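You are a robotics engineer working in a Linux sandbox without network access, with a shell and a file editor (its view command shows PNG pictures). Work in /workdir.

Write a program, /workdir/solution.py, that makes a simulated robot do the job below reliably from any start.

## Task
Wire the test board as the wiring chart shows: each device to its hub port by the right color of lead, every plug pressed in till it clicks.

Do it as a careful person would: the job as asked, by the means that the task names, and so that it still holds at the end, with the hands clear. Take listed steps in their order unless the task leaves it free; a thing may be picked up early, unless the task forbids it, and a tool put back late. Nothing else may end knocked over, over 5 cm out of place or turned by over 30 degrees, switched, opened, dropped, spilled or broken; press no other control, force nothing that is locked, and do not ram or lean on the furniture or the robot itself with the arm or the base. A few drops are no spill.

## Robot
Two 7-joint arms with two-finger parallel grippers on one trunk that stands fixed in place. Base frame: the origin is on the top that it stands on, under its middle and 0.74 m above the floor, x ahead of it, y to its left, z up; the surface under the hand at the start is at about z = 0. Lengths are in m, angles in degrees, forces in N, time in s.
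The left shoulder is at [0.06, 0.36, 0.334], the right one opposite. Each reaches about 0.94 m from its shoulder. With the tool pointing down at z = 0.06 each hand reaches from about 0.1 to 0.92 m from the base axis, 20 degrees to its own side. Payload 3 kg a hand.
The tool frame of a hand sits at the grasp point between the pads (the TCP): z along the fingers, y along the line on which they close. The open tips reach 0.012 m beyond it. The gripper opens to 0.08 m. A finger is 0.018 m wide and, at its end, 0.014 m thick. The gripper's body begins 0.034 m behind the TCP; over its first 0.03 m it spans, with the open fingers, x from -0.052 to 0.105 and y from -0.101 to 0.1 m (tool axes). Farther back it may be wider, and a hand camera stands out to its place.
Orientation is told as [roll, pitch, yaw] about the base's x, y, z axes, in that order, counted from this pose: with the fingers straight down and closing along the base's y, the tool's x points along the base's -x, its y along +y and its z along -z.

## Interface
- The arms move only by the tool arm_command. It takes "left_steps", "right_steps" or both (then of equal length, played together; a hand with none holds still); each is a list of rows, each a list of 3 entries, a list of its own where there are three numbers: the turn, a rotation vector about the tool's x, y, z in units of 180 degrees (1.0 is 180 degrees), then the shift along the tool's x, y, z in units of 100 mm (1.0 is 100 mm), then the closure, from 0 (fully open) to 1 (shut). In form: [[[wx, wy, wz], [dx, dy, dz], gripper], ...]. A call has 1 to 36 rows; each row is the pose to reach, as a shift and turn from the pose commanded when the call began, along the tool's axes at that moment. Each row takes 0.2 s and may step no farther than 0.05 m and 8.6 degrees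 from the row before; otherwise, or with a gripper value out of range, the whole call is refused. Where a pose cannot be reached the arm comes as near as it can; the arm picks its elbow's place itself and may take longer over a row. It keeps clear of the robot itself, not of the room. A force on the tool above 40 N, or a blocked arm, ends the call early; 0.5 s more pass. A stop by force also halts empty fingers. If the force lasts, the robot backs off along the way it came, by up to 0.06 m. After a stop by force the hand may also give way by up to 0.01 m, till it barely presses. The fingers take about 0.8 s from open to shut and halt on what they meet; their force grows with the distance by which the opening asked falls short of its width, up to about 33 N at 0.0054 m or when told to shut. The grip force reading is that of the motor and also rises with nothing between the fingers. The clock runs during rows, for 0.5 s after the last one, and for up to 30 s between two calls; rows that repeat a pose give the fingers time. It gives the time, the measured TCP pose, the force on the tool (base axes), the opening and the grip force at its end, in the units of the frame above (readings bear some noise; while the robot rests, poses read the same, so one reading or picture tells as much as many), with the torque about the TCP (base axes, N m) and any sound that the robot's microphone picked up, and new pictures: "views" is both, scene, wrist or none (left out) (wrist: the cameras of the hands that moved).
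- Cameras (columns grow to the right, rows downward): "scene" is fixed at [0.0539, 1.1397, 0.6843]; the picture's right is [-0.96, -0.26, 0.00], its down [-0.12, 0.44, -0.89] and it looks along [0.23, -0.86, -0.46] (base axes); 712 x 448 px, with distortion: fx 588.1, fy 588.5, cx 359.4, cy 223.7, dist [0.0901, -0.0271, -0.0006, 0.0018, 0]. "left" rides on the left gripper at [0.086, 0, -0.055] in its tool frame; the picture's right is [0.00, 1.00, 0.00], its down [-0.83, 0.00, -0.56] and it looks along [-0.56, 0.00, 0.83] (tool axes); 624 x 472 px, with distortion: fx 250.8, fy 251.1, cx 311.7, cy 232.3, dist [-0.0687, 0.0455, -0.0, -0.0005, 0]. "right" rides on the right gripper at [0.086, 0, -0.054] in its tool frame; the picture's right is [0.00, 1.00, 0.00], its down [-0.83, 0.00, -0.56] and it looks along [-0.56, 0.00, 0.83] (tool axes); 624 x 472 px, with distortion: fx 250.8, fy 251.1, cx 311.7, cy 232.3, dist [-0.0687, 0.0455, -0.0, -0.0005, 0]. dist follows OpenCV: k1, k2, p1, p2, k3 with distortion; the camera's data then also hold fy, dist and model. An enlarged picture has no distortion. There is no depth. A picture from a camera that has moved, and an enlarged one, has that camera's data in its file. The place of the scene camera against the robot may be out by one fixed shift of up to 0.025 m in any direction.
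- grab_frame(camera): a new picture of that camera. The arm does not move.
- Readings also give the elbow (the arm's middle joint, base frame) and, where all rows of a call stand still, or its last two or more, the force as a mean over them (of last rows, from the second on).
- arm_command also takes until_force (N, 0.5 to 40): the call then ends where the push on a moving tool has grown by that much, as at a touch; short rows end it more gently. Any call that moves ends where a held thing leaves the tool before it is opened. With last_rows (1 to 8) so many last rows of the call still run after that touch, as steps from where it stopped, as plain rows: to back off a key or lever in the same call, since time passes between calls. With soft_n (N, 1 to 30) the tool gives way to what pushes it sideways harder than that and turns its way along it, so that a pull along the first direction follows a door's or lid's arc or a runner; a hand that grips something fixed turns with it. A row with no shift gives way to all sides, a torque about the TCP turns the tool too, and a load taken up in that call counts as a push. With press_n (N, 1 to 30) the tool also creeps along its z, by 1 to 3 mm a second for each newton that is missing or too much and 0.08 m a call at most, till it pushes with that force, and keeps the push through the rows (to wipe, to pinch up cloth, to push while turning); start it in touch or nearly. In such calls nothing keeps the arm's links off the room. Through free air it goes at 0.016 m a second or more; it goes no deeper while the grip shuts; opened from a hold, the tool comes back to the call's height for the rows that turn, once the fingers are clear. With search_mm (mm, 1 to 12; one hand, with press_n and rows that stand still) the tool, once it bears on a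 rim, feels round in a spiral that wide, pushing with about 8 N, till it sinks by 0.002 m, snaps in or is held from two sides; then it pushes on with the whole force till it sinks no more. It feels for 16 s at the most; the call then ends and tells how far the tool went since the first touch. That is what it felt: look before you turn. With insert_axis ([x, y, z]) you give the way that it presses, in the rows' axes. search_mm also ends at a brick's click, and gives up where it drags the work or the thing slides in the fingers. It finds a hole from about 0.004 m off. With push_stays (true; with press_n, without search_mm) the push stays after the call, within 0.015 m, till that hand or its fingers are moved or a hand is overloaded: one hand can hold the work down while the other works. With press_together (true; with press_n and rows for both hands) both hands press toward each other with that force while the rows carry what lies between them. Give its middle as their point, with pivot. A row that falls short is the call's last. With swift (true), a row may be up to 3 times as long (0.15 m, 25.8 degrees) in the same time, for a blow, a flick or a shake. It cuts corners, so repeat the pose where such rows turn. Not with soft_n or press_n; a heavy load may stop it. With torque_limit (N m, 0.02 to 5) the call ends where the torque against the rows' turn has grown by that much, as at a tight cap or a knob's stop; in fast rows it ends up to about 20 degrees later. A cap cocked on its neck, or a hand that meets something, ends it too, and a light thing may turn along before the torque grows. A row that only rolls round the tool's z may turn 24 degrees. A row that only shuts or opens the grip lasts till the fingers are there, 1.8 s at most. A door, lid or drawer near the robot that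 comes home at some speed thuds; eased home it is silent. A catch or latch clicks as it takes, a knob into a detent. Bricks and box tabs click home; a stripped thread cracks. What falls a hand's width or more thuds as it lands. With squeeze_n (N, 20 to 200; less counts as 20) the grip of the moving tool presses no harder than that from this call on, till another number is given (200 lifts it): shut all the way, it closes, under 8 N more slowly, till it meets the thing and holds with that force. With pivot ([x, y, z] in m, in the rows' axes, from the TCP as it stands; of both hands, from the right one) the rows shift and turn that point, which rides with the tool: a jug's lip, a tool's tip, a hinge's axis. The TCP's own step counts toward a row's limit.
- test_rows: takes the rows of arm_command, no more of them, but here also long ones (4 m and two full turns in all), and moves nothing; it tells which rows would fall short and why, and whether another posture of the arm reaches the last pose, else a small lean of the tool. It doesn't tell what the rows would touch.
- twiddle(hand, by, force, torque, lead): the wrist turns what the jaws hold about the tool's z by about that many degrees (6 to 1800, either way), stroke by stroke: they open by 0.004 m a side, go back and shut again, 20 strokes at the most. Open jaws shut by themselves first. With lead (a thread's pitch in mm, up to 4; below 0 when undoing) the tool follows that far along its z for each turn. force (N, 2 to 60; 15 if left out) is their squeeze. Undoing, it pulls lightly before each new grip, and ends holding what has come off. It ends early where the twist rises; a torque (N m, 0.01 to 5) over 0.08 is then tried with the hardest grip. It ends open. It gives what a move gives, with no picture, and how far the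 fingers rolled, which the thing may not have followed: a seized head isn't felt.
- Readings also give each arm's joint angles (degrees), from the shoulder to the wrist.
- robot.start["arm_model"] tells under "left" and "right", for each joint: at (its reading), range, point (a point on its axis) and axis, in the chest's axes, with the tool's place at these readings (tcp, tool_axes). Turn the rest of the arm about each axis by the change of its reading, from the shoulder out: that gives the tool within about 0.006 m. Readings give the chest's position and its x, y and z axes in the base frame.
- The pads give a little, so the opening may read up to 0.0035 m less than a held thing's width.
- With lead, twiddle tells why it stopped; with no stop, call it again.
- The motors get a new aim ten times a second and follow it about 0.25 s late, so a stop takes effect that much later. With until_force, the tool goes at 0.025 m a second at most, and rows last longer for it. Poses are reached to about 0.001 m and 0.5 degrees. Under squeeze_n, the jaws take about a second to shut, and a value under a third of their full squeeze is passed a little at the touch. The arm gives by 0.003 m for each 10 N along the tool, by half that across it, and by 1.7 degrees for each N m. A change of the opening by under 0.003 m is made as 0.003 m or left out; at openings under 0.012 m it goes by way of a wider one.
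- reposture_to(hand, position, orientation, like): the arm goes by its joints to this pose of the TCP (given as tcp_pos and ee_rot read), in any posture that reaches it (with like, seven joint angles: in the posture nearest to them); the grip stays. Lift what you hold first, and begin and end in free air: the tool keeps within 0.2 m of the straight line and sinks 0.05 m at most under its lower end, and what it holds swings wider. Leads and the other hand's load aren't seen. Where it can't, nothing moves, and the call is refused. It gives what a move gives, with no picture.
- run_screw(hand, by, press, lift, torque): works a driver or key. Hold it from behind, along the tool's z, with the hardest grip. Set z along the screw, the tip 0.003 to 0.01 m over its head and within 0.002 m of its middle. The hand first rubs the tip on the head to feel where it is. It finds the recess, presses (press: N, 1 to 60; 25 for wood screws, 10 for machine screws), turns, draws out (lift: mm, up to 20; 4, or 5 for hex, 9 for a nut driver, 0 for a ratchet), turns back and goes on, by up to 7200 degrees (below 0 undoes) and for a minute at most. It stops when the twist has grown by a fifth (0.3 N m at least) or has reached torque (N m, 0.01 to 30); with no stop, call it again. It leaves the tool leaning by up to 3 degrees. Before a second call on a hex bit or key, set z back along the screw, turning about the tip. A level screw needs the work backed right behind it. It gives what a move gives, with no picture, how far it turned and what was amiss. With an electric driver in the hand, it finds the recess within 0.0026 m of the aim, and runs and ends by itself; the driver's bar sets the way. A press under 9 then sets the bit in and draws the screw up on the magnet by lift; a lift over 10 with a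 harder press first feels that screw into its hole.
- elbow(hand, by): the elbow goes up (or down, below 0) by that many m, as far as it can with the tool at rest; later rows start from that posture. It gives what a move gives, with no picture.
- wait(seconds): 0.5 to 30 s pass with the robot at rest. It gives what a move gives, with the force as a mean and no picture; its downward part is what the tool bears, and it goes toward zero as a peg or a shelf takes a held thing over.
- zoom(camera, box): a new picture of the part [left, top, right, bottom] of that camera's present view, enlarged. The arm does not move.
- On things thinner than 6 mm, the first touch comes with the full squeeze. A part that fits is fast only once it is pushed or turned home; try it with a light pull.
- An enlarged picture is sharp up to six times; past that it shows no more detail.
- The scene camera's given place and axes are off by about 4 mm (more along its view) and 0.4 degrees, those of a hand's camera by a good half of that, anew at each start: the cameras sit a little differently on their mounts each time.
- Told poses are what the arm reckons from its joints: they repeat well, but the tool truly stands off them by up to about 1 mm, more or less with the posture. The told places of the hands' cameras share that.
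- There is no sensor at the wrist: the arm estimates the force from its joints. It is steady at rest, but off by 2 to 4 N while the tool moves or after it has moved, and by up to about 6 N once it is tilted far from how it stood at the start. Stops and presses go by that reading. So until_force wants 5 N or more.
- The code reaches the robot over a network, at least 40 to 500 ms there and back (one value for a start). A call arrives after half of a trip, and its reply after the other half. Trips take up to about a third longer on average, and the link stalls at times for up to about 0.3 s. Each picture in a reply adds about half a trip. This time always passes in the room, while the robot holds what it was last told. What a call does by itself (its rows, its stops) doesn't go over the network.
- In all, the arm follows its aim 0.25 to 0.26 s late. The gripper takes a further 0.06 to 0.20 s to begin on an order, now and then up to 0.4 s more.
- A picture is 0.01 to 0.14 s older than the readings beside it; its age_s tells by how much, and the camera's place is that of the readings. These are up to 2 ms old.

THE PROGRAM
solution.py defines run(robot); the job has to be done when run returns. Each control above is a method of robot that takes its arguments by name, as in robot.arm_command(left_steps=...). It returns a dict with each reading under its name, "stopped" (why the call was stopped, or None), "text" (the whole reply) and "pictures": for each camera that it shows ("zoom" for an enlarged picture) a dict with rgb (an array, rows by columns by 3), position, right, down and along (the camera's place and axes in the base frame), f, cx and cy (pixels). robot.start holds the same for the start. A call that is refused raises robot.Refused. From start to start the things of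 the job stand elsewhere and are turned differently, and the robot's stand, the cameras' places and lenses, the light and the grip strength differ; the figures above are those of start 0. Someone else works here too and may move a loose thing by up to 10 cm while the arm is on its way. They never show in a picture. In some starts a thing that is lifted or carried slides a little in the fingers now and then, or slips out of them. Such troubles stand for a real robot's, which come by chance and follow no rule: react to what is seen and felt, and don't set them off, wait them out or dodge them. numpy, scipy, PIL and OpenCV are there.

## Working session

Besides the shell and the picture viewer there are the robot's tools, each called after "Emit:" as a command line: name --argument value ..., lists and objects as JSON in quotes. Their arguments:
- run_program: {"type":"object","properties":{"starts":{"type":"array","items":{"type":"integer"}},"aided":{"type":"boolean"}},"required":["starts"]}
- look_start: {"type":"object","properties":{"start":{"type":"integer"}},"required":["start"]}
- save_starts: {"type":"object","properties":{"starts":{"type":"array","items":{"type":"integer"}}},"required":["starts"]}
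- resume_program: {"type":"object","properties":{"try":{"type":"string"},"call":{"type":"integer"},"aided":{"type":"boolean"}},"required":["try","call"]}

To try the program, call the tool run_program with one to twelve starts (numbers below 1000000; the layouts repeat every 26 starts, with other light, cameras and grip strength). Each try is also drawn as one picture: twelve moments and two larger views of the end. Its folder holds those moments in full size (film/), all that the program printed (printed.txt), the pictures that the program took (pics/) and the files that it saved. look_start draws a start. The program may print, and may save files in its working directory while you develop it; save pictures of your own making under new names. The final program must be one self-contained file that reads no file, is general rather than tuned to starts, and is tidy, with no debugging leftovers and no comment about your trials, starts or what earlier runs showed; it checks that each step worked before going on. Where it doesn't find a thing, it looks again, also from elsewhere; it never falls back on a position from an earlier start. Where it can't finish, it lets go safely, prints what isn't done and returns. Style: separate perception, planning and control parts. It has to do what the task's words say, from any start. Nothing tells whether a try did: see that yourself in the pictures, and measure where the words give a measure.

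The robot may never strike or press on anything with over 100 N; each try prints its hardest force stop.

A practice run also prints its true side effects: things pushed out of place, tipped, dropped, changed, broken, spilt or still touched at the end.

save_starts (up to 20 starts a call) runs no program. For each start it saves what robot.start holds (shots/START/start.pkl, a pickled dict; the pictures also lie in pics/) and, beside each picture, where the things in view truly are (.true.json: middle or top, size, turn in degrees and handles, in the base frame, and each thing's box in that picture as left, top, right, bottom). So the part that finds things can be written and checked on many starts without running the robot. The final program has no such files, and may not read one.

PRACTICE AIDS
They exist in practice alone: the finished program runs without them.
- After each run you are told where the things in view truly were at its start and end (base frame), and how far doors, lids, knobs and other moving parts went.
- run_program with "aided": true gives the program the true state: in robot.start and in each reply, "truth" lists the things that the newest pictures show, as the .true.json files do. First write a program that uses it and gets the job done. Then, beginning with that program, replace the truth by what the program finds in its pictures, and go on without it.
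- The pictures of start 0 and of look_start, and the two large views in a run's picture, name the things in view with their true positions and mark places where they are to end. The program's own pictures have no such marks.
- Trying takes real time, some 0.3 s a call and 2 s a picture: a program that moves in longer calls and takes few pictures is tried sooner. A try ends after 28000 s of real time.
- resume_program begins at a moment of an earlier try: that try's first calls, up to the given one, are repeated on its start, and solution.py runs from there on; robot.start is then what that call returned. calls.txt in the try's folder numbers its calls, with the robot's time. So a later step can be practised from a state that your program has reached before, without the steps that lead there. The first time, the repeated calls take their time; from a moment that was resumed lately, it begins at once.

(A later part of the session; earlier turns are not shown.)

```bash
cd /workdir && sed -n 1,300p src/e_planner.py
```

```text
OPEN, WIDE, NARROW = 0.074, 0.036, 0.024  # openings of the fingers
NUT_GRIP, BODY_GRIP = 0.011, 0.035  # how far behind its tip the two hands hold a plug
PICK_STANDOFF, TAKE_STANDOFF, HOLE_STANDOFF = 0.12, 0.07, 0.06
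WATCHING = pose_of(turn([0, 1, 0], 20), [-0.075, 0.0, -0.04])  # from the pose for a catch to a level view of the plug
TETHER = 0.22  # how far a hand may take a plug from the cable exit of its mate
PARKED = np.array([-47.0, -40, 0, 120, 0, 100, -45])
SWAP_COST = 7  # of passing a lead to the other hand first, in the units of Reach.cost
DRAG_COST = 14  # of drawing it to a better place first
UNPLUG_COST = 7  # of drawing its seated plug out again
DRAG_HEIGHT = 0.012
UPRIGHT = Plug(BODY_GRIP * UP, UP)  # the two ways to hold a plug, in tool axes
BY_NUT = Plug(NUT_GRIP * SIDEWAYS + 0.003 * UP, SIDEWAYS)


@dataclass
class Reach:
    """A way for an arm to reach a pose; it goes the last stretch straight, from `ready`."""
    hand: str
    pose: np.ndarray
    joints: np.ndarray
    ready: np.ndarray
    cost: float
    choice: int  # which of the poses on offer it is
    opening: float


@dataclass
class Escort:
    """A way to bring a plug down while the other hand minds its mate, which it caught hanging."""
    cost: float
    catching: Reach
    path: np.ndarray  # postures, from the one for the catch on
    end: Reach


@dataclass
class Load:
    """What a hand carries: a plug in tool axes, with the rest of its lead hanging or tied."""
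    plug: Plug
    hanging: bool = False
    anchor: np.ndarray = None

    @property
    def tail_side(self):
        """Toward which side of the tool's x the cable leaves the hand."""
        return 1 if self.plug.axis[0] < -0.3 else -1

    def hanging_nut(self, poses):
        """Where the nut of the other plug hangs, for one tool pose or for several."""
        rotation, position = poses[..., :3, :3], poses[..., :3, 3]
        bend = angle_between(rotation @ self.plug.axis, UP)[..., None] / 180
        drop = CABLE_LENGTH + PLUG_LENGTH - NUT_GRIP - 0.043 * bend ** 1.5
        return position + rotation @ self.plug.at(PLUG_LENGTH) + 0.04 * bend * self.tail_side * flat(rotation[..., 0]) - drop * UP

    def balls(self, poses):
        """Balls around the rest of the lead, for each of the tool's poses."""
        ends = self.hanging_nut(poses) if self.hanging else np.tile(self.anchor, (len(poses), 1))
        rears = poses[:, :3, 3] + poses[:, :3, :3] @ self.plug.at(PLUG_LENGTH)
        centres = rears[:, None] + np.array([0.35, 0.55, 0.77, 1.0])[:, None] * (ends - rears)[:, None]
        return np.concatenate([centres, np.full((*centres.shape[:2], 1), 0.025)], axis=-1)


def is_held_by_nut(held):
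    """Whether a plug lies across the fingers with its body free for the other hand."""
    return -35 < np.degrees(np.arctan2(held.axis[2], held.axis[0])) < 22 and 0.003 < held.tip @ held.axis < 0.0215


def is_held_upright(held):
    """Whether a plug points along the fingers and stands out far enough to be pressed in."""
    return angle_between(held.axis, UP) < 22 and 0.026 < held.tip @ held.axis < 0.046


def has_free_nut(held):
    """Whether a plug stands out far enough from the fingers for the other hand to take it by its nut."""
    return angle_between(held.axis, UP) < 40 and held.tip @ held.axis > 0.028


def taking_pose(plug, giver_pose):
    """Where a hand must be to take a plug over from behind, with its camera toward the giver."""
    fingers = giver_pose[:3, 2]
    along = unit(plug.axis - max(plug.axis @ fingers - 0.05, 0) * fingers)
    grip = max(BODY_GRIP, (plug.tip - giver_pose[:3, 3]) @ plug.axis + 0.0225)
    return pose_of(axes_from(along, -fingers), plug.at(grip))


def nut_pose(plug, holder_pose):
    """Where a hand must be to take a plug by its nut from a hand that holds it upright."""
    fingers = -holder_pose[:3, 0]
    grip = min(NUT_GRIP, (plug.tip - holder_pose[:3, 3]) @ plug.axis - 0.0225)
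    return pose_of(axes_from(fingers, plug.axis), plug.at(grip) - 0.003 * fingers)


def pose_for(held, plug, side):
    """The tool pose that brings a held plug to a place, with the tool's x toward `side`."""
    rotation = axes_from(plug.axis, side) @ axes_from(held.axis, [1, 0, 0]).T
    return pose_of(rotation, plug.tip - rotation @ held.tip)


def sideways_twirl(sightings, yaws, catching_pose):
    """Which of the yaws makes a hanging plug lean sideways to the catching hand, from how it hung at other yaws."""
    side, facing = catching_pose[:3, 1], catching_pose[:3, 2]
    slopes = [plug.axis @ side / -plug.axis[2] for plug in sightings.values()]
    lean = np.linalg.lstsq([side @ turn(UP, yaw) for yaw in sightings], slopes, rcond=0.1)[0]
    dev_note("lean", lean, slopes)  # DEV
    return min(yaws, key=lambda yaw: abs(facing @ turn(UP, yaw) @ lean + 0.05) + abs(yaw) / 1000)


def trailed(point, start, ends):
    """Where a point of a lying lead comes to rest when the lead is drawn from start to each of the ends."""
    slack = np.minimum(np.linalg.norm(point - ends, axis=1), 1.1 * np.linalg.norm(point - start))
    return ends + slack[:, None] * unit(point - ends)


class Planner:
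    def __init__(self, start, bench):
        self.arms = {hand: Arm(hand, start) for hand in HANDS}
        self.bench = bench

    def shape(self, hand, joints, opening=WIDE):
        arm, joints = self.arms[hand], np.atleast_2d(joints)
        return np.concatenate([arm.balls(joints), carried(arm.tool(joints), finger_balls(opening))], axis=1)

    def clearance(self, hand, joints, other_joints=PARKED, opening=WIDE, load=None):
        """For each posture, how far the arm and its load keep from the bench and the robot."""
        arm, other = self.arms[hand], self.arms[OTHER[hand]]
        shape, tool = self.shape(hand, joints, opening), arm.tool(joints)
        robot = np.vstack([other.foot, other.keep_out, self.shape(OTHER[hand], other_joints)[0]])
        gaps = [np.min((shape[..., 2] - shape[..., 3])[:, :len(Arm.SHAPE)], axis=1)]
        if load is not None:
            shape = np.concatenate([shape, carried(tool, load.plug.balls())], axis=1)
        if load is not None and load.hanging:
            lead = load.balls(tool)
            gaps += [gap_between(lead, self.bench.arches()) + 0.01, lead[:, -1, 2] - 0.03]
            shape = np.concatenate([shape, lead], axis=1)
        outer = shape[:, Arm.FROM_WRIST:]
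        gaps += [self.bench.clearance(shape[:, 3:]), gap_between(shape[:, 3:], robot), gap_between(outer, arm.foot),
                 gap_between(outer, shape[:, :Arm.NEAR_SHOULDER])]
        return np.min(gaps, axis=0)

    def reaches(self, hand, poses, costs, standoff=0.0, least=0.02, opening=WIDE, load=None, swivels=(0,), other=PARKED):
        """The ways to reach any of the poses, the best first.

        Each begins at the standoff: a distance back along the tool, or a pose in the tool's axes.
        """
        arm, poses = self.arms[hand], np.reshape(poses, (-1, 4, 4))
        index, joints = arm.postures(poses, swivels)
        if len(index) == 0:
            return []
        ready, reached = arm.solve(poses[index] @ (standoff if np.ndim(standoff) else backed_off(np.eye(4), standoff)), joints, 8)
        near, far = (self.clearance(hand, posture, other, opening, load) for posture in (joints, ready))
        cost = (np.broadcast_to(costs, len(poses))[index] + np.maximum(arm.strain(joints), arm.strain(ready))
                + 2 * np.maximum(1 - (np.minimum(near, far) - least) / 0.015, 0) ** 2)
        usable = reached & (np.minimum(near, far) >= least) & (np.abs(ready - joints).max(axis=1) < 45)
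        return [Reach(hand, poses[index[i]], joints[i], ready[i], cost[i], index[i], opening) for i in np.argsort(cost) if usable[i]]

    def route(self, hand, start, goal, other_joints, load=None, other_load=None):
        """Postures that lead from start to goal when the joints go evenly from each to the next."""
        arm, cables = self.arms[hand], self.bench.arches()
        if other_load is not None:
            cables = np.vstack([cables, other_load.balls(self.arms[OTHER[hand]].tool(other_joints[None]))[0]])
        shares = np.linspace(0, 1, 33)[:, None]
        even, swell = start + shares * (goal - start), np.sin(np.pi * shares)
        ends = arm.tool(even[[0, -1]])[:, :3, 3]
        least = min(0.015, self.clearance(hand, even[[0, -1]], other_joints, load=load).min() - 0.004)

        def cost(path):
            tool = arm.tool(path)[:, :3, 3]
            gaps = self.clearance(hand, path, other_joints, load=load)
            stretch = np.zeros(len(path)) if load is None or load.anchor is None else np.linalg.norm(tool - load.anchor, axis=1)
            if (gaps.min() < least or stretch.max() > max(TETHER, stretch[0], stretch[-1]) + 0.01
                    or tool[:, 2].min() < min(0.1, ends[:, 2].min() - 0.005) or np.abs(tool[:, 1]).max() > 0.68):
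                return np.inf
            brushes = gap_between(self.shape(hand, path)[:, Arm.NEAR_SHOULDER:], cables)
            return (np.linalg.norm(np.diff(tool, axis=0), axis=1).sum() + np.abs(np.diff(path, axis=0)).max(axis=1).sum() / 500
                    + 3 * np.mean(np.maximum(1 - gaps / 0.05, 0) ** 2) + np.mean(np.maximum(0.5 - brushes / 0.04, 0)))

        paths = [even]
        for bulge in product((0, 0.08), (0,), (0, 0.06, 0.14)):
            poses = arm.tool(even)
            poses[:, :3, 3] = ends[0] + shares * (ends[1] - ends[0]) + swell * bulge
            path, reached = arm.solve(poses, even, 10)
            if reached[1:-1].all() and np.abs(np.diff(path, axis=0)).max() < 20:
                paths.append(np.vstack([start, path[1:-1], goal]))
        costs = [cost(path) for path in paths]
        dice = np.random.default_rng(0)
        while len(paths) < 300 and (np.isinf(min(costs)) or 10 < len(paths) < 40):
            detour = dice.normal(0, 8 + len(paths) / 10, 7) * [1, 1, 0.5, 1, 1, 1, 1] * swell ** dice.uniform(0.6, 1.4)
            paths.append(np.clip(even + detour, np.minimum(arm.low + 3, even), np.maximum(arm.high - 3, even)))
            costs.append(cost(paths[-1]))
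        if np.isinf(min(costs)):
            raise Trouble(f"no clear route for the {hand} arm")
        path = paths[int(np.argmin(costs))]
        return self.corners(hand, path, np.clip(0.4 * self.clearance(hand, path, other_joints, load=load), 0.004, 0.05 if load is None else 0.02))

    def corners(self, hand, path, leeway):
        """As few of a path's postures as keep the arm within the leeway of that path."""
        arm, kept = self.arms[hand], [0]
        centres, tool = arm.balls(path)[..., :3], arm.tool(path)[:, :3, 3]
        while kept[-1] < len(path) - 1:
            first = kept[-1]
            for last in range(len(path) - 1, first, -1):
                part, count = slice(first, last + 1), last - first + 1
                off = np.linalg.norm(arm.balls(np.linspace(path[first], path[last], count))[..., :3] - centres[part], axis=2)
                bow = np.linalg.norm(np.linspace(tool[first], tool[last], count) - tool[part], axis=1).max()
                sag = min(tool[first, 2], tool[last, 2]) - tool[part, 2].min()
                if np.all(off.max(axis=1) <= leeway[part]) and bow < 0.12 and sag < 0.02:
                    break
            kept.append(last)
        return path[kept[1:]]

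    def pinch(self, rotation, point, openings, obstacles, cables):
        """The best way for fingers turned like this to shut on a point: cost, pose and opening."""
        options = [(np.inf, None, None)]
        for opening, aside, cost in openings:
            swept = box_grid([-0.01, -opening / 2 - 0.015, 0.012], [0.01, opening / 2 + 0.015, 0.012], 0.007)
            pose = pose_of(rotation, point + aside * rotation[:, 1] - 0.006 * rotation[:, 2])
            tips = place(pose, swept)
            lack = np.max(self.bench.height_under(tips) + 0.0015 - tips[:, 2])
            snags = gap_between(balls(place(pose, swept * [0.6, 0.85, 0.5]), 0.005), cables) < 0
            pose = shifted(pose, max(lack + 0.003 * snags, 0) * UP)
            fingers = carried(pose[None], finger_balls(opening))
            room, depth = gap_between(fingers, obstacles)[0], unplace(pose, point)[2]
            if room > -0.004 and depth < 0.0115 and self.bench.clearance(fingers)[0] > 0.001:
                options.append((cost + 4 * snags + max(1 - room / 0.004, 0) * 2 + max(depth - 0.008, 0) * 500, pose, opening))
            if options[-1][0] < 0.5:
                break
        return min(options, key=lambda option: option[0])

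    def grasps(self, hand, plug, any_way=False):
        """Ways to pick a plug up by its nut, the best first.  With any_way, by its body and from all sides."""
        bench = self.bench
        obstacles = np.vstack([np.zeros((0, 4))] + [other.balls() for plugs in bench.loose.values() for other in plugs
                                                    if np.linalg.norm(other.middle - plug.middle) > 0.01])
        cables = np.vstack(list(bench.cables.values()))
        cables = balls(cables[np.linalg.norm(cables - plug.middle, axis=1) < 0.08], CABLE_RADIUS)
        point, dip = plug.at(BODY_MIDDLE if any_way else NUT_GRIP), angle_between(plug.axis, UP) - 90
        skews = np.add.outer((0, 180), (0, -25, 25, -50, 50)).ravel() if any_way else (0, -14, 14, -28, 28, -42, 42)
        turns = []
        for skew, lean, roll in product(skews, (0, 11, 22, 33, -6, -14), (0, -8, 8)):
            pitch = dip * np.cos(np.radians(skew)) - lean
            cost = (pitch / (20 if pitch < 0 or any_way else 6)) ** 2 + abs((skew + 90) % 180 - 90) / 7 + abs(roll) / 8
            cost += 5 * (skew > 90)  # held like that, it has to be laid down again
            if -30 < pitch < 17:
                rotation = axes_from(-UP, turn(UP, skew) @ plug.axis) @ turn([0, 1, 0], -lean) @ turn(SIDEWAYS, roll)
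                turns.append((cost, np.radians(skew), rotation))
        turns.sort(key=lambda option: option[0])
        found = []
        for first in range(0, len(turns), 16):
            if found and found[0].cost < turns[first][0]:
                break
            options = []
            for cost, skew, rotation in turns[first:first + 16]:
                extra = 2 * (0.009 * abs(np.tan(skew)) + PLUG_RADIUS / abs(np.cos(skew)) - PLUG_RADIUS)
                openings = [(WIDE + extra, 0, 0)] + [(NARROW + extra, aside, 0.5 + 200 * abs(aside)) for aside in (0, 0.003, -0.003)]
                more, pose, opening = self.pinch(rotation, point, openings, obstacles, cables)
                if pose is not None:
                    options.append((cost + more + self.bad_luck(hand, pose, 11), pose, opening))
            if options:
                costs, poses, openings = zip(*options)
                found += [replace(reach, opening=openings[reach.choice]) for reach in
                          self.reaches(hand, poses, costs, PICK_STANDOFF, 0.001, 2 * PLUG_RADIUS, swivels=(0, -30, 30))]
                found.sort(key=lambda reach: reach.cost)
        return found

    def bad_luck(self, hand, pose, degrees):
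        """A cost for poses that were tried before, and more of it within so many degrees of them."""
        steps = [pose_step(tried.pose, pose) for tried in self.bench.attempts if tried.hand == hand]
        return sum(2 + 3 * (np.degrees(np.linalg.norm(spin)) < degrees) for spin, shift in steps if np.linalg.norm(shift) < 0.015)

    def lifts(self, hand, joints, load):
        """Postures in which a lead that was picked up hangs free."""
        pose = self.arms[hand].tool(joints)
        inward = unit(flat(self.bench.board.middle - pose[:3, 3]))
        steps = list(product((0, 0.06, 0.12, 0.2), (0, 0.06, 0.12), (0.41, 0.47, 0.55)))
        poses = [pose_of(pose[:3, :3], flat(pose[:3, 3]) + inward * a + [b, 0, z]) for a, b, z in steps]
        found = self.reaches(hand, poses, [10 * (a + b + z) for a, b, z in steps], load=load, swivels=(joints[2],))
        return [reach for reach in found if abs(reach.joints[6] - joints[6]) < 100]

    def handovers(self, giver, start, load):
        """Pairs of reaches that bring the two hands together in a V, the best first."""
        taker, board = OTHER[giver], self.bench.board
        across = np.array([0.0, 1.0 if taker == "left" else -1.0, 0.0])
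        if load.anchor is None:
            places = [np.array(place_) for place_ in product((0.32, 0.4), (-0.06, 0.0, 0.06), (0.48, 0.57))]
        else:
            aims = product((0.0, 0.3, 0.6), (-0.35, 0.0, 0.35), (1.0,))
            places = [load.anchor + (TETHER - 0.015) * unit(aim) for aim in aims]
        poses, costs = [], []
        for position, swing, lean, slope in product(places, (-25, 0, 25), (0, 18, 36), (32, 45, 58)):
            frame = turn(UP, swing) @ turn([0, 1, 0], lean)
            axis = frame @ (-np.cos(np.radians(slope)) * across - np.sin(np.radians(slope)) * UP)
            fingers = axes_from(axis, frame @ -UP)
            rotation = fingers @ axes_from(load.plug.axis, UP).T
            pose = pose_of(rotation, position)
            hang = -UP if load.anchor is None else unit(load.anchor - place(pose, load.plug.at(PLUG_LENGTH + 0.03)))
            poses.append(pose)
            costs.append((fingers[:, 1] @ hang / 0.25) ** 2 + max(hang @ axis - 0.75, 0) * 6
                         + np.linalg.norm(position - board.middle) * 2)
```

```bash
cd /workdir && sed -n 300,520p src/e_planner.py
```

```text
                         + np.linalg.norm(position - board.middle) * 2)
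        givings = self.reaches(giver, poses, costs, TAKE_STANDOFF, 0.025, load=load)
        givings = sorted(givings, key=lambda reach: reach.cost + np.abs(reach.joints - start).max() / 200)[:150]
        takings = [taking_pose(load.plug.placed(giving.pose), giving.pose) for giving in givings]
        pairs = []
        for taking in self.reaches(taker, takings, 0.0, TAKE_STANDOFF, 0.025) if takings else []:
            giving = givings[taking.choice]
            a, b = self.shape(giver, giving.joints), self.shape(taker, taking.joints)
            gap = min(gap_between(a[:, :-len(Arm.HAND) - 6], b)[0], gap_between(a, b[:, :-len(Arm.HAND) - 6])[0])
            brush = gap_between(np.concatenate([a, b], axis=1), self.bench.arches())[0]
            if gap > 0.02:
                pairs.append((giving.cost + taking.cost + max(1 - brush / 0.03, 0), giving, taking))
        return [pair[1:] for pair in sorted(pairs, key=lambda pair: pair[0])]

    def hand_backs(self, giver, taker_start, load):
        """Pairs of reaches for a handover the other way round: from an upright grip to one on the nut."""
        return [pair[::-1] for pair in self.handovers(OTHER[giver], taker_start, replace(load, plug=BY_NUT))]

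    def insertions(self, hand, hole, toward, held=UPRIGHT, standoff=HOLE_STANDOFF):
        """Ways to have a held plug in a hole with its cable leaving about `toward` a point."""
        seat = self.bench.seated_plug(hole)
        sides = [heading(self.bench.board.yaw + yaw) for yaw in range(0, 360, 15)]
        turns = np.array([0.0 if toward is None else angle_between(-side, flat(toward - seat.tip)) for side in sides])
        poses = np.array([pose_for(held, seat, side) for side in sides])
        costs = (turns / 22) ** 2 + [2 * self.bad_luck(hand, pose, 40) for pose in poses]
        return self.reaches(hand, poses[turns < 115], costs[turns < 115], standoff, 0.002, NARROW)

    def sweep(self, hand, joints, hole, seat, held, cable):
        """Level shifts from a hole between which a held pin can push a cable off it; None if there are none."""
        arm, options = self.arms[hand], []
        distances = np.linalg.norm(cable, axis=1)
        near = cable[distances < max(distances.min(), 0.0045) + 0.005]
        for yaw, back, on in product(range(0, 360, 20), (0.008, 0.012, 0.016), (0.008, 0.014, 0.02)):
            way = heading(self.bench.board.yaw + yaw)
            free = np.linalg.norm(cable + back * way, axis=1).min()
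            swept = np.mean((np.abs(near @ np.cross(UP, way)) < 0.005) & (near @ way > -back))
            options.append((8 * max(1 - free / 0.008, 0) ** 2 - swept - 60 * on - 40 * back - 80 * np.mean(near @ way), -back * way, on * way))
        options = sorted(options, key=lambda option: option[0])
        poses = np.array([shifted(seat, shift + (PIN_LENGTH + 0.002) * UP) for _, *shifts in options for shift in shifts])
        postures, reached = arm.solve(poses, np.tile(joints, (len(poses), 1)))
        body = carried(poses, held.balls()[1:])
        room = np.minimum(self.clearance(hand, postures, opening=0.014), self.bench.clearance(body))
        usable = (reached & (room > 0.002)).reshape(-1, 2).all(axis=1)
        return next((option[1:] for option, good in zip(options, usable) if good), None)

    def retreat(self, hand, joints, other_joints):
        """A pose to which an empty hand can back off from where it is close to something, or None."""
        arm, pose = self.arms[hand], self.arms[hand].tool(joints)
        near_hand = gap_between(self.shape(hand, joints), self.shape(OTHER[hand], other_joints)[0])[0] < 0.06
        if not near_hand and pose[2, 3] > 0.25:
            return None
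        poses = np.array([backed_off(pose, 0.07), backed_off(pose, 0.04), shifted(pose, 0.06 * UP)])
        postures, reached = arm.solve(poses, np.tile(joints, (len(poses), 1)))
        room = self.clearance(hand, np.vstack([joints, postures]), other_joints)
        return next((pose for pose, good in zip(poses, reached & (room[1:] > min(room[0], 0.01))) if good), None)

    def catchings(self, hand, beside):
        """Ways to take a hanging plug by its nut, a little above and to one side of a point."""
        outward = -90 if hand == "right" else 90
        options = list(product(outward + np.arange(-90, 91, 15), (-40, -20, 0, 20, 40), (0.13, 0.155)))
        poses = [pose_of(axes_from(-heading(yaw + skew), -UP), beside + 0.13 * heading(yaw) + rise * UP) for yaw, skew, rise in options]
        costs = [(skew / 40) ** 2 + 20 * (rise - 0.13) for _, skew, rise in options]
        found = self.reaches(hand, poses, costs, WATCHING, 0.012, OPEN, swivels=(0, -30, 30))
        for reach in found:
            brush = gap_between(self.shape(hand, [reach.joints, reach.ready]), self.bench.arches()).min()
            reach.cost += max(-brush / 0.015, 0)
        return sorted(found, key=lambda reach: reach.cost)

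    def escort(self, ends, held):
        """The best way to one of these reaches, all for the same spot, with a lead that hangs."""
        if not ends:
            return None
        hand, spot, load = ends[0].hand, ends[0].pose[:3, 3], Load(held)
        arm, best = self.arms[hand], None
        pairs = [(catching.cost + end.cost + (off / 30) ** 2, catching, end)
                 for catching, end in product(self.catchings(OTHER[hand], spot)[:60], ends)
                 if (off := angle_between(flat(catching.pose[:3, 3] - spot), load.tail_side * end.pose[:3, 0])) < 50]
        for cost, catching, end in sorted(pairs, key=lambda pair: pair[0])[:60]:
            if best is not None and cost > best.cost:
                break
            last = backed_off(end.pose, HOLE_STANDOFF)
            lift = catching.pose[:3, 3] - load.hanging_nut(last)
            poses = np.array([shifted(last, lift * [aside, aside, up]) for aside, up in ((1, 1), (0.3, 0.8), (0, 0.55), (0, 0.3))])
            path, reached = arm.solve(poses, np.tile(end.ready, (len(poses), 1)))
            path = np.vstack([path, end.ready])
            if not reached.all() or np.abs(np.diff(path, axis=0)).max() > 50:
                continue
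            shapes = self.shape(hand, np.vstack([path, end.joints]))
            room = min(*(gap_between(shapes, other).min() for other in self.shape(OTHER[hand], [catching.joints, catching.ready])),
                       self.clearance(hand, path, catching.joints).min() + 0.01)
            cost += arm.strain(path).max() / 2 + 2 * max(1 - room / 0.05, 0)
            if room > 0.025 and (best is None or cost < best.cost):
                best = Escort(cost, catching, path, end)
        return best

    def twirls(self, escort):
        """The postures in which an escort's hanging lead is turned about the vertical, by the angle of that turn."""
        hand, start, spot = escort.end.hand, escort.path[0], escort.catching.pose[:3, 3]
        arm, yaws = self.arms[hand], np.arange(-100, 101, 10)
        poses = np.array([pose_of(turn(UP, yaw), spot) @ shifted(arm.tool(start), -spot) for yaw in yaws])
        postures, reached = arm.solve(poses, np.tile(start, (len(yaws), 1)))
        usable = reached & (self.clearance(hand, postures, escort.catching.ready) > 0.015)
        return dict(zip(yaws[usable], postures[usable]))

    def swap(self, hand, held):
        """An escort that ends in free air, so that the lead can be left to the other hand."""
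        escorts = []
        for y in (-0.06, 0.0, 0.06):
            poses = [pose_of(axes_from(-UP, heading(yaw)), [0.3, y, 0.28]) for yaw in range(0, 360, 15)]
            escorts.append(self.escort(self.reaches(hand, poses, 0.0, HOLE_STANDOFF), held))
        return min(filter(None, escorts), key=lambda escort: escort.cost, default=None)

    def wiring(self, hand, holes, seated_hole=None, held=UPRIGHT):
        """What it costs a hand to fill a lead's open holes, the one to begin with, and its escort or insertion."""
        options = [(np.inf, None, None)]
        if seated_hole is not None:
            insertions = self.insertions(hand, holes[0], self.bench.cable_exit(seated_hole), held)
            options += [(insertion.cost, holes[0], insertion) for insertion in insertions]
        else:
            for first, second in (holes, holes[::-1]):
                later = self.insertions(hand, second, self.bench.cable_exit(first))
                escort = self.escort(self.insertions(hand, first, None, held), held) if later else None
                options += [(escort.cost + later[0].cost, first, escort)] if escort else []
        return min(options, key=lambda option: option[0])

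    def crowding(self, points, colour=None):
        """A cost for leaving plugs of a lead at these points, where they may be hard to pick up again."""
        bench, spots = self.bench, balls(flat(points) + 0.01 * UP, 0)[:, None]
        leads = balls(np.vstack([cable for other, cable in bench.cables.items() if other != colour]), 0)
        bases = balls([arm.base for arm in self.arms.values()], 0)
        lacks = (90 * (0.09 - bench.clearance(spots)), 100 * (0.06 - gap_between(spots, leads)), 100 * (0.3 - gap_between(spots, bases)),
                 150 * (0.14 - bench.inside_edges(points)), 150 * (points[:, 0] - 0.56))
        return np.maximum(lacks, 0).sum(axis=0) + 20 * ~bench.has_room_for(points)

    def layings(self, hand, load, spots, extra_cost):
        """Ways to put a held plug down on any of the spots, the best first.

        `extra_cost` is a function of where the tool would be and of the direction in which the cable leaves it.
        """
        pitch = np.degrees(np.arctan2(load.plug.axis[2], abs(load.plug.axis[0])))
        tilt = turn([0, 1, 0], np.clip(-load.tail_side * pitch, -15, 15))
        height = max(0.018, 0.009 + np.max(load.plug.at(np.array([0, PLUG_LENGTH])) @ tilt[2]))
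        poses = np.array([pose_of(axes_from(-UP, heading(yaw)) @ tilt, spot + height * UP)
                          for spot in spots for yaw in range(0, 360, 30)])
        spots, tails = poses[:, :3, 3], load.tail_side * unit(flat(poses[:, :3, 0]))
        camera = balls(spots - 0.09 * tails + 0.05 * UP, 0.02)[:, None]  # of a hand that picks the plug up again
        costs = self.crowding(spots) + 4 * np.maximum(1 - self.bench.clearance(camera) / 0.03, 0) + extra_cost(spots, tails)
        best = np.argsort(costs)[:250]
        return self.reaches(hand, poses[best], [costs[i] + self.bad_luck(hand, poses[i], 40) for i in best], 0.1, 0.004, OPEN)

    def laying(self, hand, load):
        """A posture from which to lower a held lead onto a free spot, and the reach for that spot."""
        def room_for_rest(spots, tails):
            rest = [spots + behind * tails + aside * np.cross(UP, tails)
                    for behind, aside in ((0.1, -0.08), (0.1, 0.0), (0.1, 0.08), (0.19, 0.0))]
            return 2 * np.abs(spots[:, 1]) + sum(self.crowding(points) for points in rest) / 3

        def facing_mate(spots, tails):
            return 100 * spots[:, 2] + (angle_between(tails, flat(load.anchor - spots)) / 35) ** 2

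        if not load.hanging:
            spots = [flat(load.anchor) + distance * heading(yaw) + rise * UP
                     for distance, yaw, rise in product((0.13, 0.17, 0.2), range(0, 360, 20), (0.0, 0.05))]
            return next(((reach.ready, reach) for reach in self.layings(hand, load, spots, facing_mate)), (None, None))
        spots = list(product((0.13, 0.16, 0.3, 0.36, 0.42, 0.48), np.arange(-0.48, 0.49, 0.04), (0.0,)))
        for reach in self.layings(hand, load, spots, room_for_rest):
            tail = load.tail_side * unit(flat(reach.pose[:3, 0]))
            above, reached = self.arms[hand].solve(shifted(reach.pose, 0.15 * tail + 0.39 * UP)[None], [reach.ready])
            if reached[0] and self.clearance(hand, above, load=load)[0] > 0.015:
                return above[0], reach
        return None, None

    def cable_pinches(self, hand, colour):
        """Ways to pinch a lead's cable where it lies straight and by itself on the table."""
        cable, poses, costs = self.bench.cables[colour], [], []
        for plug in self.bench.loose[colour]:
            cable = cable[np.linalg.norm(cable - plug.middle, axis=1) < CABLE_LENGTH]
        things = np.vstack([balls(points, 0) for other, points in self.bench.cables.items() if other != colour]
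                           + [plug.balls() for plugs in self.bench.loose.values() for plug in plugs])
        for point in cable[np.unique(np.round(cable / 0.025), axis=0, return_index=True)[1]]:
            near = cable[np.linalg.norm(cable - point, axis=1) < 0.018]
            middle = near.mean(axis=0)
            _, sizes, axes = np.linalg.svd(near - middle)
            if len(near) < 7 or sizes[1] > 0.4 * sizes[0] or gap_between(balls(middle, 0), things) < 0.03:
                continue
            for skew, flip, lean in product((0, -30, 30), (0, 180), (0, -15, 15, -30, 30)):
                rotation = axes_from(-UP, turn(UP, skew + flip) @ axes[0]) @ turn([0, 1, 0], lean)
                poses.append(pose_of(rotation, flat(middle) + 0.001 * UP - rotation @ [-0.009 * np.sign(lean), 0, 0.012]))
                costs.append(abs(skew) / 20 + (lean / 20) ** 2 + self.bad_luck(hand, poses[-1], 11))
        return self.reaches(hand, poses, costs, PICK_STANDOFF, 0.004, swivels=(0, -30, 30)) if poses else []

    def drags(self, colour):
        """Ways to draw a lead into the open, the best first: a pinch of its cable and the pose at which to let go."""
        shifts = np.array([length * heading(yaw) for length, yaw in product(np.arange(0.12, 0.4, 0.045), range(0, 360, 12))])
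        options = []
        for hand in HANDS if self.bench.loose[colour] else []:
            arm = self.arms[hand]
            for pinching in self.cable_pinches(hand, colour)[:24:2]:
                start = shifted(pinching.pose, DRAG_HEIGHT * UP)
                ends = flat(start[:3, 3]) + shifts
                plugs = [trailed(plug.middle, start[:3, 3], ends) for plug in self.bench.loose[colour]]
                crowdings = np.array([self.crowding(plug, colour) for plug in plugs])
                costs = (pinching.cost / 2 + 5 * np.linalg.norm(shifts, axis=1) + self.crowding(ends, colour) / 3 + crowdings.min(axis=0)
                         + crowdings.max(axis=0) / 4 + 8 * np.maximum(1 - np.linalg.norm(plugs[0] - plugs[-1], axis=1) / 0.06, 0))
                for i in np.argsort(costs)[:6]:
                    poses = np.array([shifted(start, share * shifts[i]) for share in np.linspace(0, 1, 9)])
                    path, reached = arm.solve(np.vstack([poses, [backed_off(poses[-1], PICK_STANDOFF)]]), [pinching.joints] * 10)
                    if reached.all() and self.clearance(hand, path).min() > 0.004:
                        options.append((costs[i], pinching, poses[-1]))
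        return [option[1:] for option in sorted(options, key=lambda option: option[0])]
```

```bash
cd /workdir && sed -n 1,400p src/f_control.py
```

```text
# ======================================================================================
# Control
# ======================================================================================

SETBACKS = (Trouble, ValueError, IndexError, cv2.error)
MOST_EFFORT = 60  # a wire that has cost this much is given up
MOST_DRAGS = 4
VIEWPOINTS = ((0.0, 0.0), (-0.05, 0.25), (0.0, -0.2), (0.12, 0.0))  # shifts of an overview, ahead and inward


class Rig:
    """The robot's calls, in terms of poses and finger openings."""

    def __init__(self, robot):
        self.robot = robot
        self.state = robot.start
        self.closure = {hand: 1 - WIDE / 0.08 for hand in HANDS}
        self.pops = 0  # how often a plug was heard to come out since the last inspection

    def pose(self, hand):
        rotation = Rotation.from_euler("xyz", self.state[f"{hand}_ee_rot"], degrees=True).as_matrix()
        return pose_of(rotation @ TOOL_DOWN, self.state[f"{hand}_tcp_pos"])

    def joints(self, hand):
        return np.array(self.state[f"{hand}_joint angles"], float)

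    def gap(self, hand):
        return self.state[f"{hand}_finger_gap"]

    def holds(self, hand):
        return self.closure[hand] == 1 and self.gap(hand) > 0.002

    def heard_click(self):
        return any(sound in str(self.state["heard"]) for sound in ("snap", "click"))

    def call(self, control, **arguments):
        try:
            self.state = {**self.state, "heard": "", **getattr(self.robot, control)(**arguments)}
        except self.robot.Refused as refusal:
            raise Trouble(f"the robot refused {control}: {refusal}") from None
        self.pops += "pop" in str(self.state["heard"])
        dev_call(self, control, arguments)  # DEV
        return self.state

    def rows(self, hand, steps, **options):
        """Play (rotation vector, shift) steps, counted from where the tool was last told to be."""
        rows = [[(spin / np.pi).tolist(), (shift * 10).tolist(), float(self.closure[hand])] for spin, shift in steps]
        return self.call("arm_command", **{f"{hand}_steps": rows}, **options)

    def line(self, hand, pose, stride=0.025, **options):
        """Take the tool straight to a pose and let it settle there."""
        spin, shift = pose_step(self.pose(hand), pose)
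        count = int(np.clip(np.ceil(max(np.linalg.norm(shift) / stride, np.degrees(np.linalg.norm(spin)) / 6)), 1, 35))
        shares = np.append(np.arange(1, count + 1) / count, 1)
        return self.rows(hand, [(spin * share, shift * share) for share in shares], **options)

    def push(self, hand, shifts):
        """Move the tool's aim through shifts in the base frame; against resistance this builds up force."""
        return self.rows(hand, [(np.zeros(3), shift) for shift in np.vstack([shifts, shifts[-1]]) @ self.pose(hand)[:3, :3]])

    def stay(self, hand, count=2, **options):
        return self.rows(hand, [(np.zeros(3), np.zeros(3))] * count, **options)

    def set_fingers(self, hand, opening):
        closure = 1 - opening / 0.08
        if closure != self.closure[hand]:
            self.closure[hand] = closure
            self.stay(hand, 3)

    def glide(self, hand, poses):
        """Take the tool through poses that lie close together."""
        for first in range(0, len(poses), 20):
            part = list(poses[first:first + 20])
            if self.rows(hand, [pose_step(self.pose(hand), pose) for pose in part + part[-1:]])["stopped"]:
                break

    def reposture(self, hand, pose, joints):
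        """Go to a posture by the joints.  Tells whether the robot took the order."""
        angles = roll_pitch_yaw(pose[:3, :3] @ TOOL_DOWN)
        try:
            self.call("reposture_to", hand=hand, position=pose[:3, 3].tolist(), orientation=angles, like=joints.tolist())
        except Trouble:
            dev_note("refused", joints.round())  # DEV
            return False
        return True

    def wait(self, seconds):
        self.call("wait", seconds=seconds)

    def snapshot(self, hand):
        return self.call("grab_frame", camera=hand)["pictures"][hand]


class Job:
    """Surveys the bench, then connects one plug after the other."""

    def __init__(self, robot):
        self.rig = Rig(robot)
        self.bench = Bench()
        self.planner = Planner(robot.start, self.bench)
        self.gains, self.mounts = {}, {hand: np.eye(4) for hand in HANDS}
        self.boards = {}  # the board's pose as each arm reckons it
        self.wires = []
        self.wire = None  # the one in hand
        self.held = {}  # hand -> plug in its axes, in the order in which they were gripped
        self.escort = None  # the one begun last
        self.failures = 0  # steps in a row that did not work out

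    # ---- what is known ---------------------------------------------------------------

    def open_holes(self, wire):
        return [hole for hole in self.bench.board.holes_of(wire) if hole not in self.bench.seated]

    def wires_to_do(self):
        return [wire for wire in self.wires if self.open_holes(wire) and wire.effort < MOST_EFFORT]

    def wires_at_issue(self):
        return self.wires_to_do() if self.wire is None else [self.wire]

    def seated_hole(self, wire):
        return next((hole for hole in self.bench.board.holes_of(wire) if hole in self.bench.seated), None)

    def seat(self, hand, hole):
        """Where a plug stands in this hole, as one arm reckons it."""
        return Plug(self.boards[hand].holes[hole] - PIN_LENGTH * UP, -UP)

    def load(self, hand):
        if hand not in self.held:
            return None
        other, hole = OTHER[hand], self.seated_hole(self.wire)
        if other in self.held:
            return Load(self.held[hand], anchor=place(self.rig.pose(other), self.held[other].at(PLUG_LENGTH)))
        return Load(self.held[hand], hole is None, None if hole is None else self.bench.cable_exit(hole))

    def check_grips(self):
        for hand in list(self.held):
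            if not self.rig.holds(hand):
                del self.held[hand]
                raise Trouble(f"the {self.wire.colour} plug slipped out of the {hand} hand")

    # ---- moving ----------------------------------------------------------------------

    def is_at(self, hand, joints):
        spin, shift = pose_step(self.rig.pose(hand), self.planner.arms[hand].tool(joints))
        return np.abs(joints - self.rig.joints(hand)).max() < 8 and np.linalg.norm(shift) < 0.003 and np.linalg.norm(spin) < 0.02

    def follow(self, hand, postures):
        arm = self.planner.arms[hand]
        for joints in postures:
            pose = arm.tool(joints)
            if not self.rig.reposture(hand, pose, joints):
                self.rig.glide(hand, arm.sweep(self.rig.joints(hand), joints))
            stopped = self.rig.state["stopped"]
            self.check_grips()
            if stopped or np.linalg.norm(self.rig.pose(hand)[:3, 3] - pose[:3, 3]) > 0.01:
                raise Trouble(f"the {hand} arm did not get through: {stopped}")

    def travel(self, hand, joints, load=None):
        if not self.is_at(hand, joints):
            self.follow(hand, self.planner.route(hand, self.rig.joints(hand), joints, self.rig.joints(OTHER[hand]),
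                                                 load or self.load(hand), self.load(OTHER[hand])))

    def park(self, hand):
        self.travel(hand, PARKED)

    def move_straight(self, hand, pose, tolerance=0.003, **options):
        for _ in range(2):
            stopped = self.rig.line(hand, pose, **options)["stopped"]
            self.check_grips()
            spin, shift = pose_step(self.rig.pose(hand), pose)
            if max(np.linalg.norm(shift), 0.08 * np.linalg.norm(spin)) < tolerance:
                return
            if stopped:
                break
        raise Trouble(f"the {hand} hand fell short of its aim: {stopped}")

    def go_and_look(self, hand, poses, costs=0.0):
        """Go to the best of the poses that can be reached, and take a picture."""
        now, other = self.rig.joints(hand), self.rig.joints(OTHER[hand])
        reaches = self.planner.reaches(hand, poses, costs, least=0.025, other=other)
        if not reaches:
            raise Trouble(f"the {hand} hand cannot get to where it should look from")
        self.travel(hand, min(reaches, key=lambda reach: reach.cost + np.abs(reach.joints - now).max() / 100).joints)
        return self.look(hand)

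    # ---- looking ---------------------------------------------------------------------

    def look(self, hand, pause=0.5):
        self.rig.wait(pause)
        data = self.rig.snapshot(hand)
        if hand not in self.gains:
            self.gains[hand] = white_balance(Picture(data))
        fingers = carried(self.rig.pose(hand)[None], finger_balls(self.rig.gap(hand)))[0]
        other = self.planner.shape(OTHER[hand], self.rig.joints(OTHER[hand]))[0]
        blockers = np.vstack([fingers, other] + [arm.foot for arm in self.planner.arms.values()])
        dev_picture(self, hand, blockers, data)  # DEV
        return Picture(data, self.gains[hand], self.mounts[hand], blockers)

    def overview(self, hand, ahead, inward):
        """A picture of one half of the bench."""
        side = 1 if hand == "left" else -1
        self.park(OTHER[hand])
        return self.go_and_look(hand, pose_of(turn([0, 1, 0], 15) @ TOOL_DOWN, [0.38 + ahead, side * (0.27 - inward), 0.42]))

    def survey(self):
        """Find the board and the chart, read the chart and calibrate the hands' cameras."""
        for hand in HANDS:
            pose = self.rig.pose(hand)
            self.move_straight(hand, shifted(pose, [-0.03, 0.0, max(0.42 - pose[2, 3], 0.0)]), 0.02)
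        for hand in HANDS:
            board = self.locate_board(hand)
            if not self.wires:
                self.locate_chart(hand)
            self.calibrate_camera(hand, board)
        self.find_leads()

    def locate_board(self, hand):
        for ahead, inward in ((-0.03, 0.27), (0.0, 0.1), (0.05, 0.37), (0.1, 0.2)):
            board = find_board(self.overview(hand, ahead, inward))
            if board is not None:
                self.bench.board = self.bench.board or board
                return board
        raise Trouble("the test board is not to be seen")

    def locate_chart(self, hand):
        y = self.bench.board.middle[1]
        for position, pitch in (((0.36, y, 0.4), -15), ((0.38, y - 0.12, 0.45), -10), ((0.38, y + 0.12, 0.45), -10),
                                ((0.33, y, 0.5), -20)):
            picture = self.go_and_look(hand, pose_of(turn([0, 1, 0], pitch) @ TOOL_DOWN, position))
            chart = find_chart(picture)
            wires = chart and read_chart(picture, chart)
            if wires:
                self.bench.chart, self.wires = chart, wires
                return
        raise Trouble("the wiring chart cannot be read")

    def calibrate_camera(self, hand, board):
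        side, sightings = 1 if hand == "left" else -1, []
        for yaw, height in ((0, 0.17), (-100, 0.15), (-190, 0.17), (30, 0.2), (-60, 0.13)):
            poses = [pose_of(turn(UP, side * yaw) @ TOOL_DOWN, flat(board.middle) + [ahead, 0, height]) for ahead in (0, 0.03)]
            picture = self.go_and_look(hand, poses, [0, 1])
            rings = find_rings(picture, board if sightings else find_board(picture) or board)
            if len(rings) < 6:
                continue
            sightings.append((picture, rings))
            board, self.mounts[hand], misses = calibrate(sightings, board)
            dev_note("calibrate", hand, board.pose[:3, 3], board.yaw, len(rings), np.median(misses), misses.max(), self.mounts[hand][:3, 3])  # DEV
            if len(sightings) >= 3 and np.median(misses) < 1.5:
                self.boards[hand] = self.bench.board = board
                return
        raise Trouble(f"the {hand} camera does not make out the sockets")

    def missing(self, colour):
        """How many plugs of a lead are neither seated nor known to lie somewhere."""
        return 2 - list(self.bench.seated.values()).count(colour) - len(self.bench.loose[colour])

    def find_leads(self, colours=tuple(LEAD_HUES)):
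        """Look over the bench till all loose plugs of these leads are found."""
        for colour in colours:
            self.bench.loose[colour] = []
        for ahead, inward in np.roll(VIEWPOINTS, -self.failures, axis=0):
            for hand in HANDS[::-1]:
                picture = self.overview(hand, ahead, inward)
                note_bins(self.bench, picture)
                note_leads(self.bench, picture, self.rig.pose(hand)[:3, 3], 0.33)
            if not any(self.missing(colour) for colour in colours):
                return

    def side_view(self, hand, yaw):
        """A slanting picture of the board; it is taken from the hand's own side at a yaw of 90."""
        if OTHER[hand] not in self.held:
            self.park(OTHER[hand])
        options = list(product((yaw, yaw - 20, yaw + 20), (0.25, 0.32)))
        turns = [turn(UP, -way if hand == "left" else way) for way, _ in options]
        poses = [pose_of(rotation @ TOOL_DOWN, flat(self.bench.board.middle) + rotation @ [-height / 2, 0, height])
                 for rotation, (_, height) in zip(turns, options)]
        return self.go_and_look(hand, poses, [abs(way - yaw) / 20 + 10 * height for way, height in options])

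    def inspect(self):
        """Look whether each plug still stands in its hole; one that does not counts as loose again."""
        pictures = []
        for hand, yaw in product(HANDS, (90, 160)):
            if hand not in self.held:
                with suppress(Trouble):
                    pictures.append(self.side_view(hand, yaw))
        for hole in vacated_holes(pictures, self.bench, self.rig.pops):
            print(f"Setback: a {self.bench.seated.pop(hole)} plug is no longer in its hole")
        self.rig.pops = 0

    # ---- handling a plug -------------------------------------------------------------

    def approach(self, grasp, plug, any_way):
        """Go over a plug and look again, till the grasp that was planned suits what is seen."""
        hand, colour = grasp.hand, self.wire.colour
        self.park(OTHER[hand])
        for _ in range(4):
            self.rig.set_fingers(hand, grasp.opening)
            self.travel(hand, grasp.ready)
            far = self.look(hand)
            note_leads(self.bench, far, plug.middle, 0.16)
            plug = min(self.bench.loose[colour], key=lambda seen: np.linalg.norm(seen.middle - plug.middle), default=None)
            options = [] if plug is None else self.planner.grasps(hand, plug, any_way)
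            if not options:
                raise Trouble(f"the {colour} plug is not where the {hand} hand can pick it up")
            here = self.rig.joints(hand)
            grasp = min(options, key=lambda option: option.cost + np.abs(option.ready - here).max() / 20)
            if np.abs(grasp.ready - here).max() > 15 or not far.shows(plug.middle, 100):
                continue
            self.rig.set_fingers(hand, grasp.opening)
            self.move_straight(hand, backed_off(grasp.pose, 0.045))
            near = self.look(hand)
            views = [(picture, picture.lead_tint(colour)) for picture in (far, near)]
            seen = fit_plug(views, plug, UP, (0.003, 0.01, 0.01, 5, 20))
            dev_plug(self, "near", colour, seen)  # DEV
            if seen.match > 0.55 + 8 * np.linalg.norm(seen.middle - plug.middle):
                self.bench.loose[colour] = [seen if known is plug else known for known in self.bench.loose[colour]]
                options = self.planner.grasps(hand, seen, any_way)
                options = [option for option in options if np.abs(option.joints - grasp.joints).max() < 20]
                if options:
                    return options[0], seen
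                if np.linalg.norm(seen.tip - plug.tip) < 0.004:
                    return replace(grasp, pose=shifted(grasp.pose, flat(seen.tip - plug.tip))), seen
            self.move_straight(hand, backed_off(grasp.pose, PICK_STANDOFF))
        raise Trouble(f"the {colour} plug could not be made out well enough")

    def keep_over(self, hand, plug):
        """Keep the open fingers round a plug that gives way as the hand bears on its arched cable."""
        for _ in range(3):
            picture = self.look(hand)
            views = [(picture, picture.lead_tint(self.wire.colour))]
            fits = [fit_plug(views, Plug(plug.at(back), plug.axis), UP, (0.001, 0.005, 0.01, 3, 15)) for back in (0, 0.01, 0.02)]
            seen = max(fits, key=lambda fit: fit.match)
            shift = flat(seen.tip - plug.tip)
            dev_note("keep", seen.match, shift)  # DEV
            if seen.match < 0.55 or np.linalg.norm(shift) < 0.003:
                break
            self.move_straight(hand, shifted(self.rig.pose(hand), shift), stride=0.005, until_force=9)
            plug = seen
        return plug

    def grip(self, hand, plug, behind_tip):
        """Shut the fingers on a plug, and note how it must lie between them."""
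        self.rig.set_fingers(hand, 0.0)
        if self.rig.gap(hand) < 0.01:
            raise Trouble(f"the {hand} hand missed the {self.wire.colour} plug")
        self.held[hand] = between_pads(plug.seen_from(self.rig.pose(hand)), behind_tip)

    def let_go(self, hand, opening, distance):
        self.held.pop(hand, None)
        self.rig.set_fingers(hand, opening)
        self.move_straight(hand, backed_off(self.rig.pose(hand), distance), 0.02)

    def measure_held(self, hand, second_view=None, trusted=False):
        """Look how the plug lies in a hand.  Returns that hand's picture."""
        pictures = [self.look(hand)] + ([] if second_view is None else [second_view])
        self.check_grips()
        pose = self.rig.pose(hand)
        plug = fit_held_plug(pictures, self.wire.colour, self.held[hand].placed(pose), pose, trusted)
        dev_plug(self, "held " + hand, self.wire.colour, plug, pose)  # DEV
        if plug.match < 0.35:
            raise Trouble(f"the {self.wire.colour} plug cannot be made out in the {hand} hand")
        self.held[hand] = plug.seen_from(pose)
        return pictures[0]

    def pick(self, grasp, plug, any_way):
        """Pick a plug up from the bench."""
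        hand, colour = grasp.hand, self.wire.colour
        try:
            grasp, plug = self.approach(grasp, plug, any_way)
        finally:
            self.bench.attempts.append(grasp)
        self.rig.set_fingers(hand, grasp.opening)
        self.move_straight(hand, backed_off(grasp.pose, 0.02))
        self.move_straight(hand, grasp.pose, stride=0.005, until_force=9)
        if self.seated_hole(self.wire) is not None:
            plug = self.keep_over(hand, plug)
        self.bench.forget(colour)
        self.grip(hand, plug, BODY_MIDDLE if any_way else NUT_GRIP)
        self.move_straight(hand, backed_off(self.rig.pose(hand), 0.012), 0.02)
        if self.rig.gap(hand) > 2 * PLUG_RADIUS + 0.0015:
            self.let_go(hand, grasp.opening, PICK_STANDOFF)
            raise Trouble(f"the {hand} hand took hold of more than the {colour} plug")
        self.move_straight(hand, backed_off(self.rig.pose(hand), 0.058), 0.02)
        self.measure_held(hand)

    def unplug(self, grasp, hole):
        """Take a lead up by its seated plug, when its other one was let go or has come out."""
        hand, colour, seat = grasp.hand, self.wire.colour, self.seat(grasp.hand, hole)
        pose = pose_for(UPRIGHT, seat, grasp.pose[:3, 0])
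        self.bench.attempts.append(grasp)
        self.park(OTHER[hand])
        self.rig.set_fingers(hand, NARROW)
        self.travel(hand, grasp.ready)
        self.move_straight(hand, backed_off(pose, HOLE_STANDOFF), until_force=9)
        self.move_straight(hand, pose, stride=0.005, until_force=9)
        self.grip(hand, seat, BODY_GRIP)
        self.move_straight(hand, backed_off(pose, HOLE_STANDOFF), 0.02, stride=0.005)
        del self.bench.seated[hole]
```

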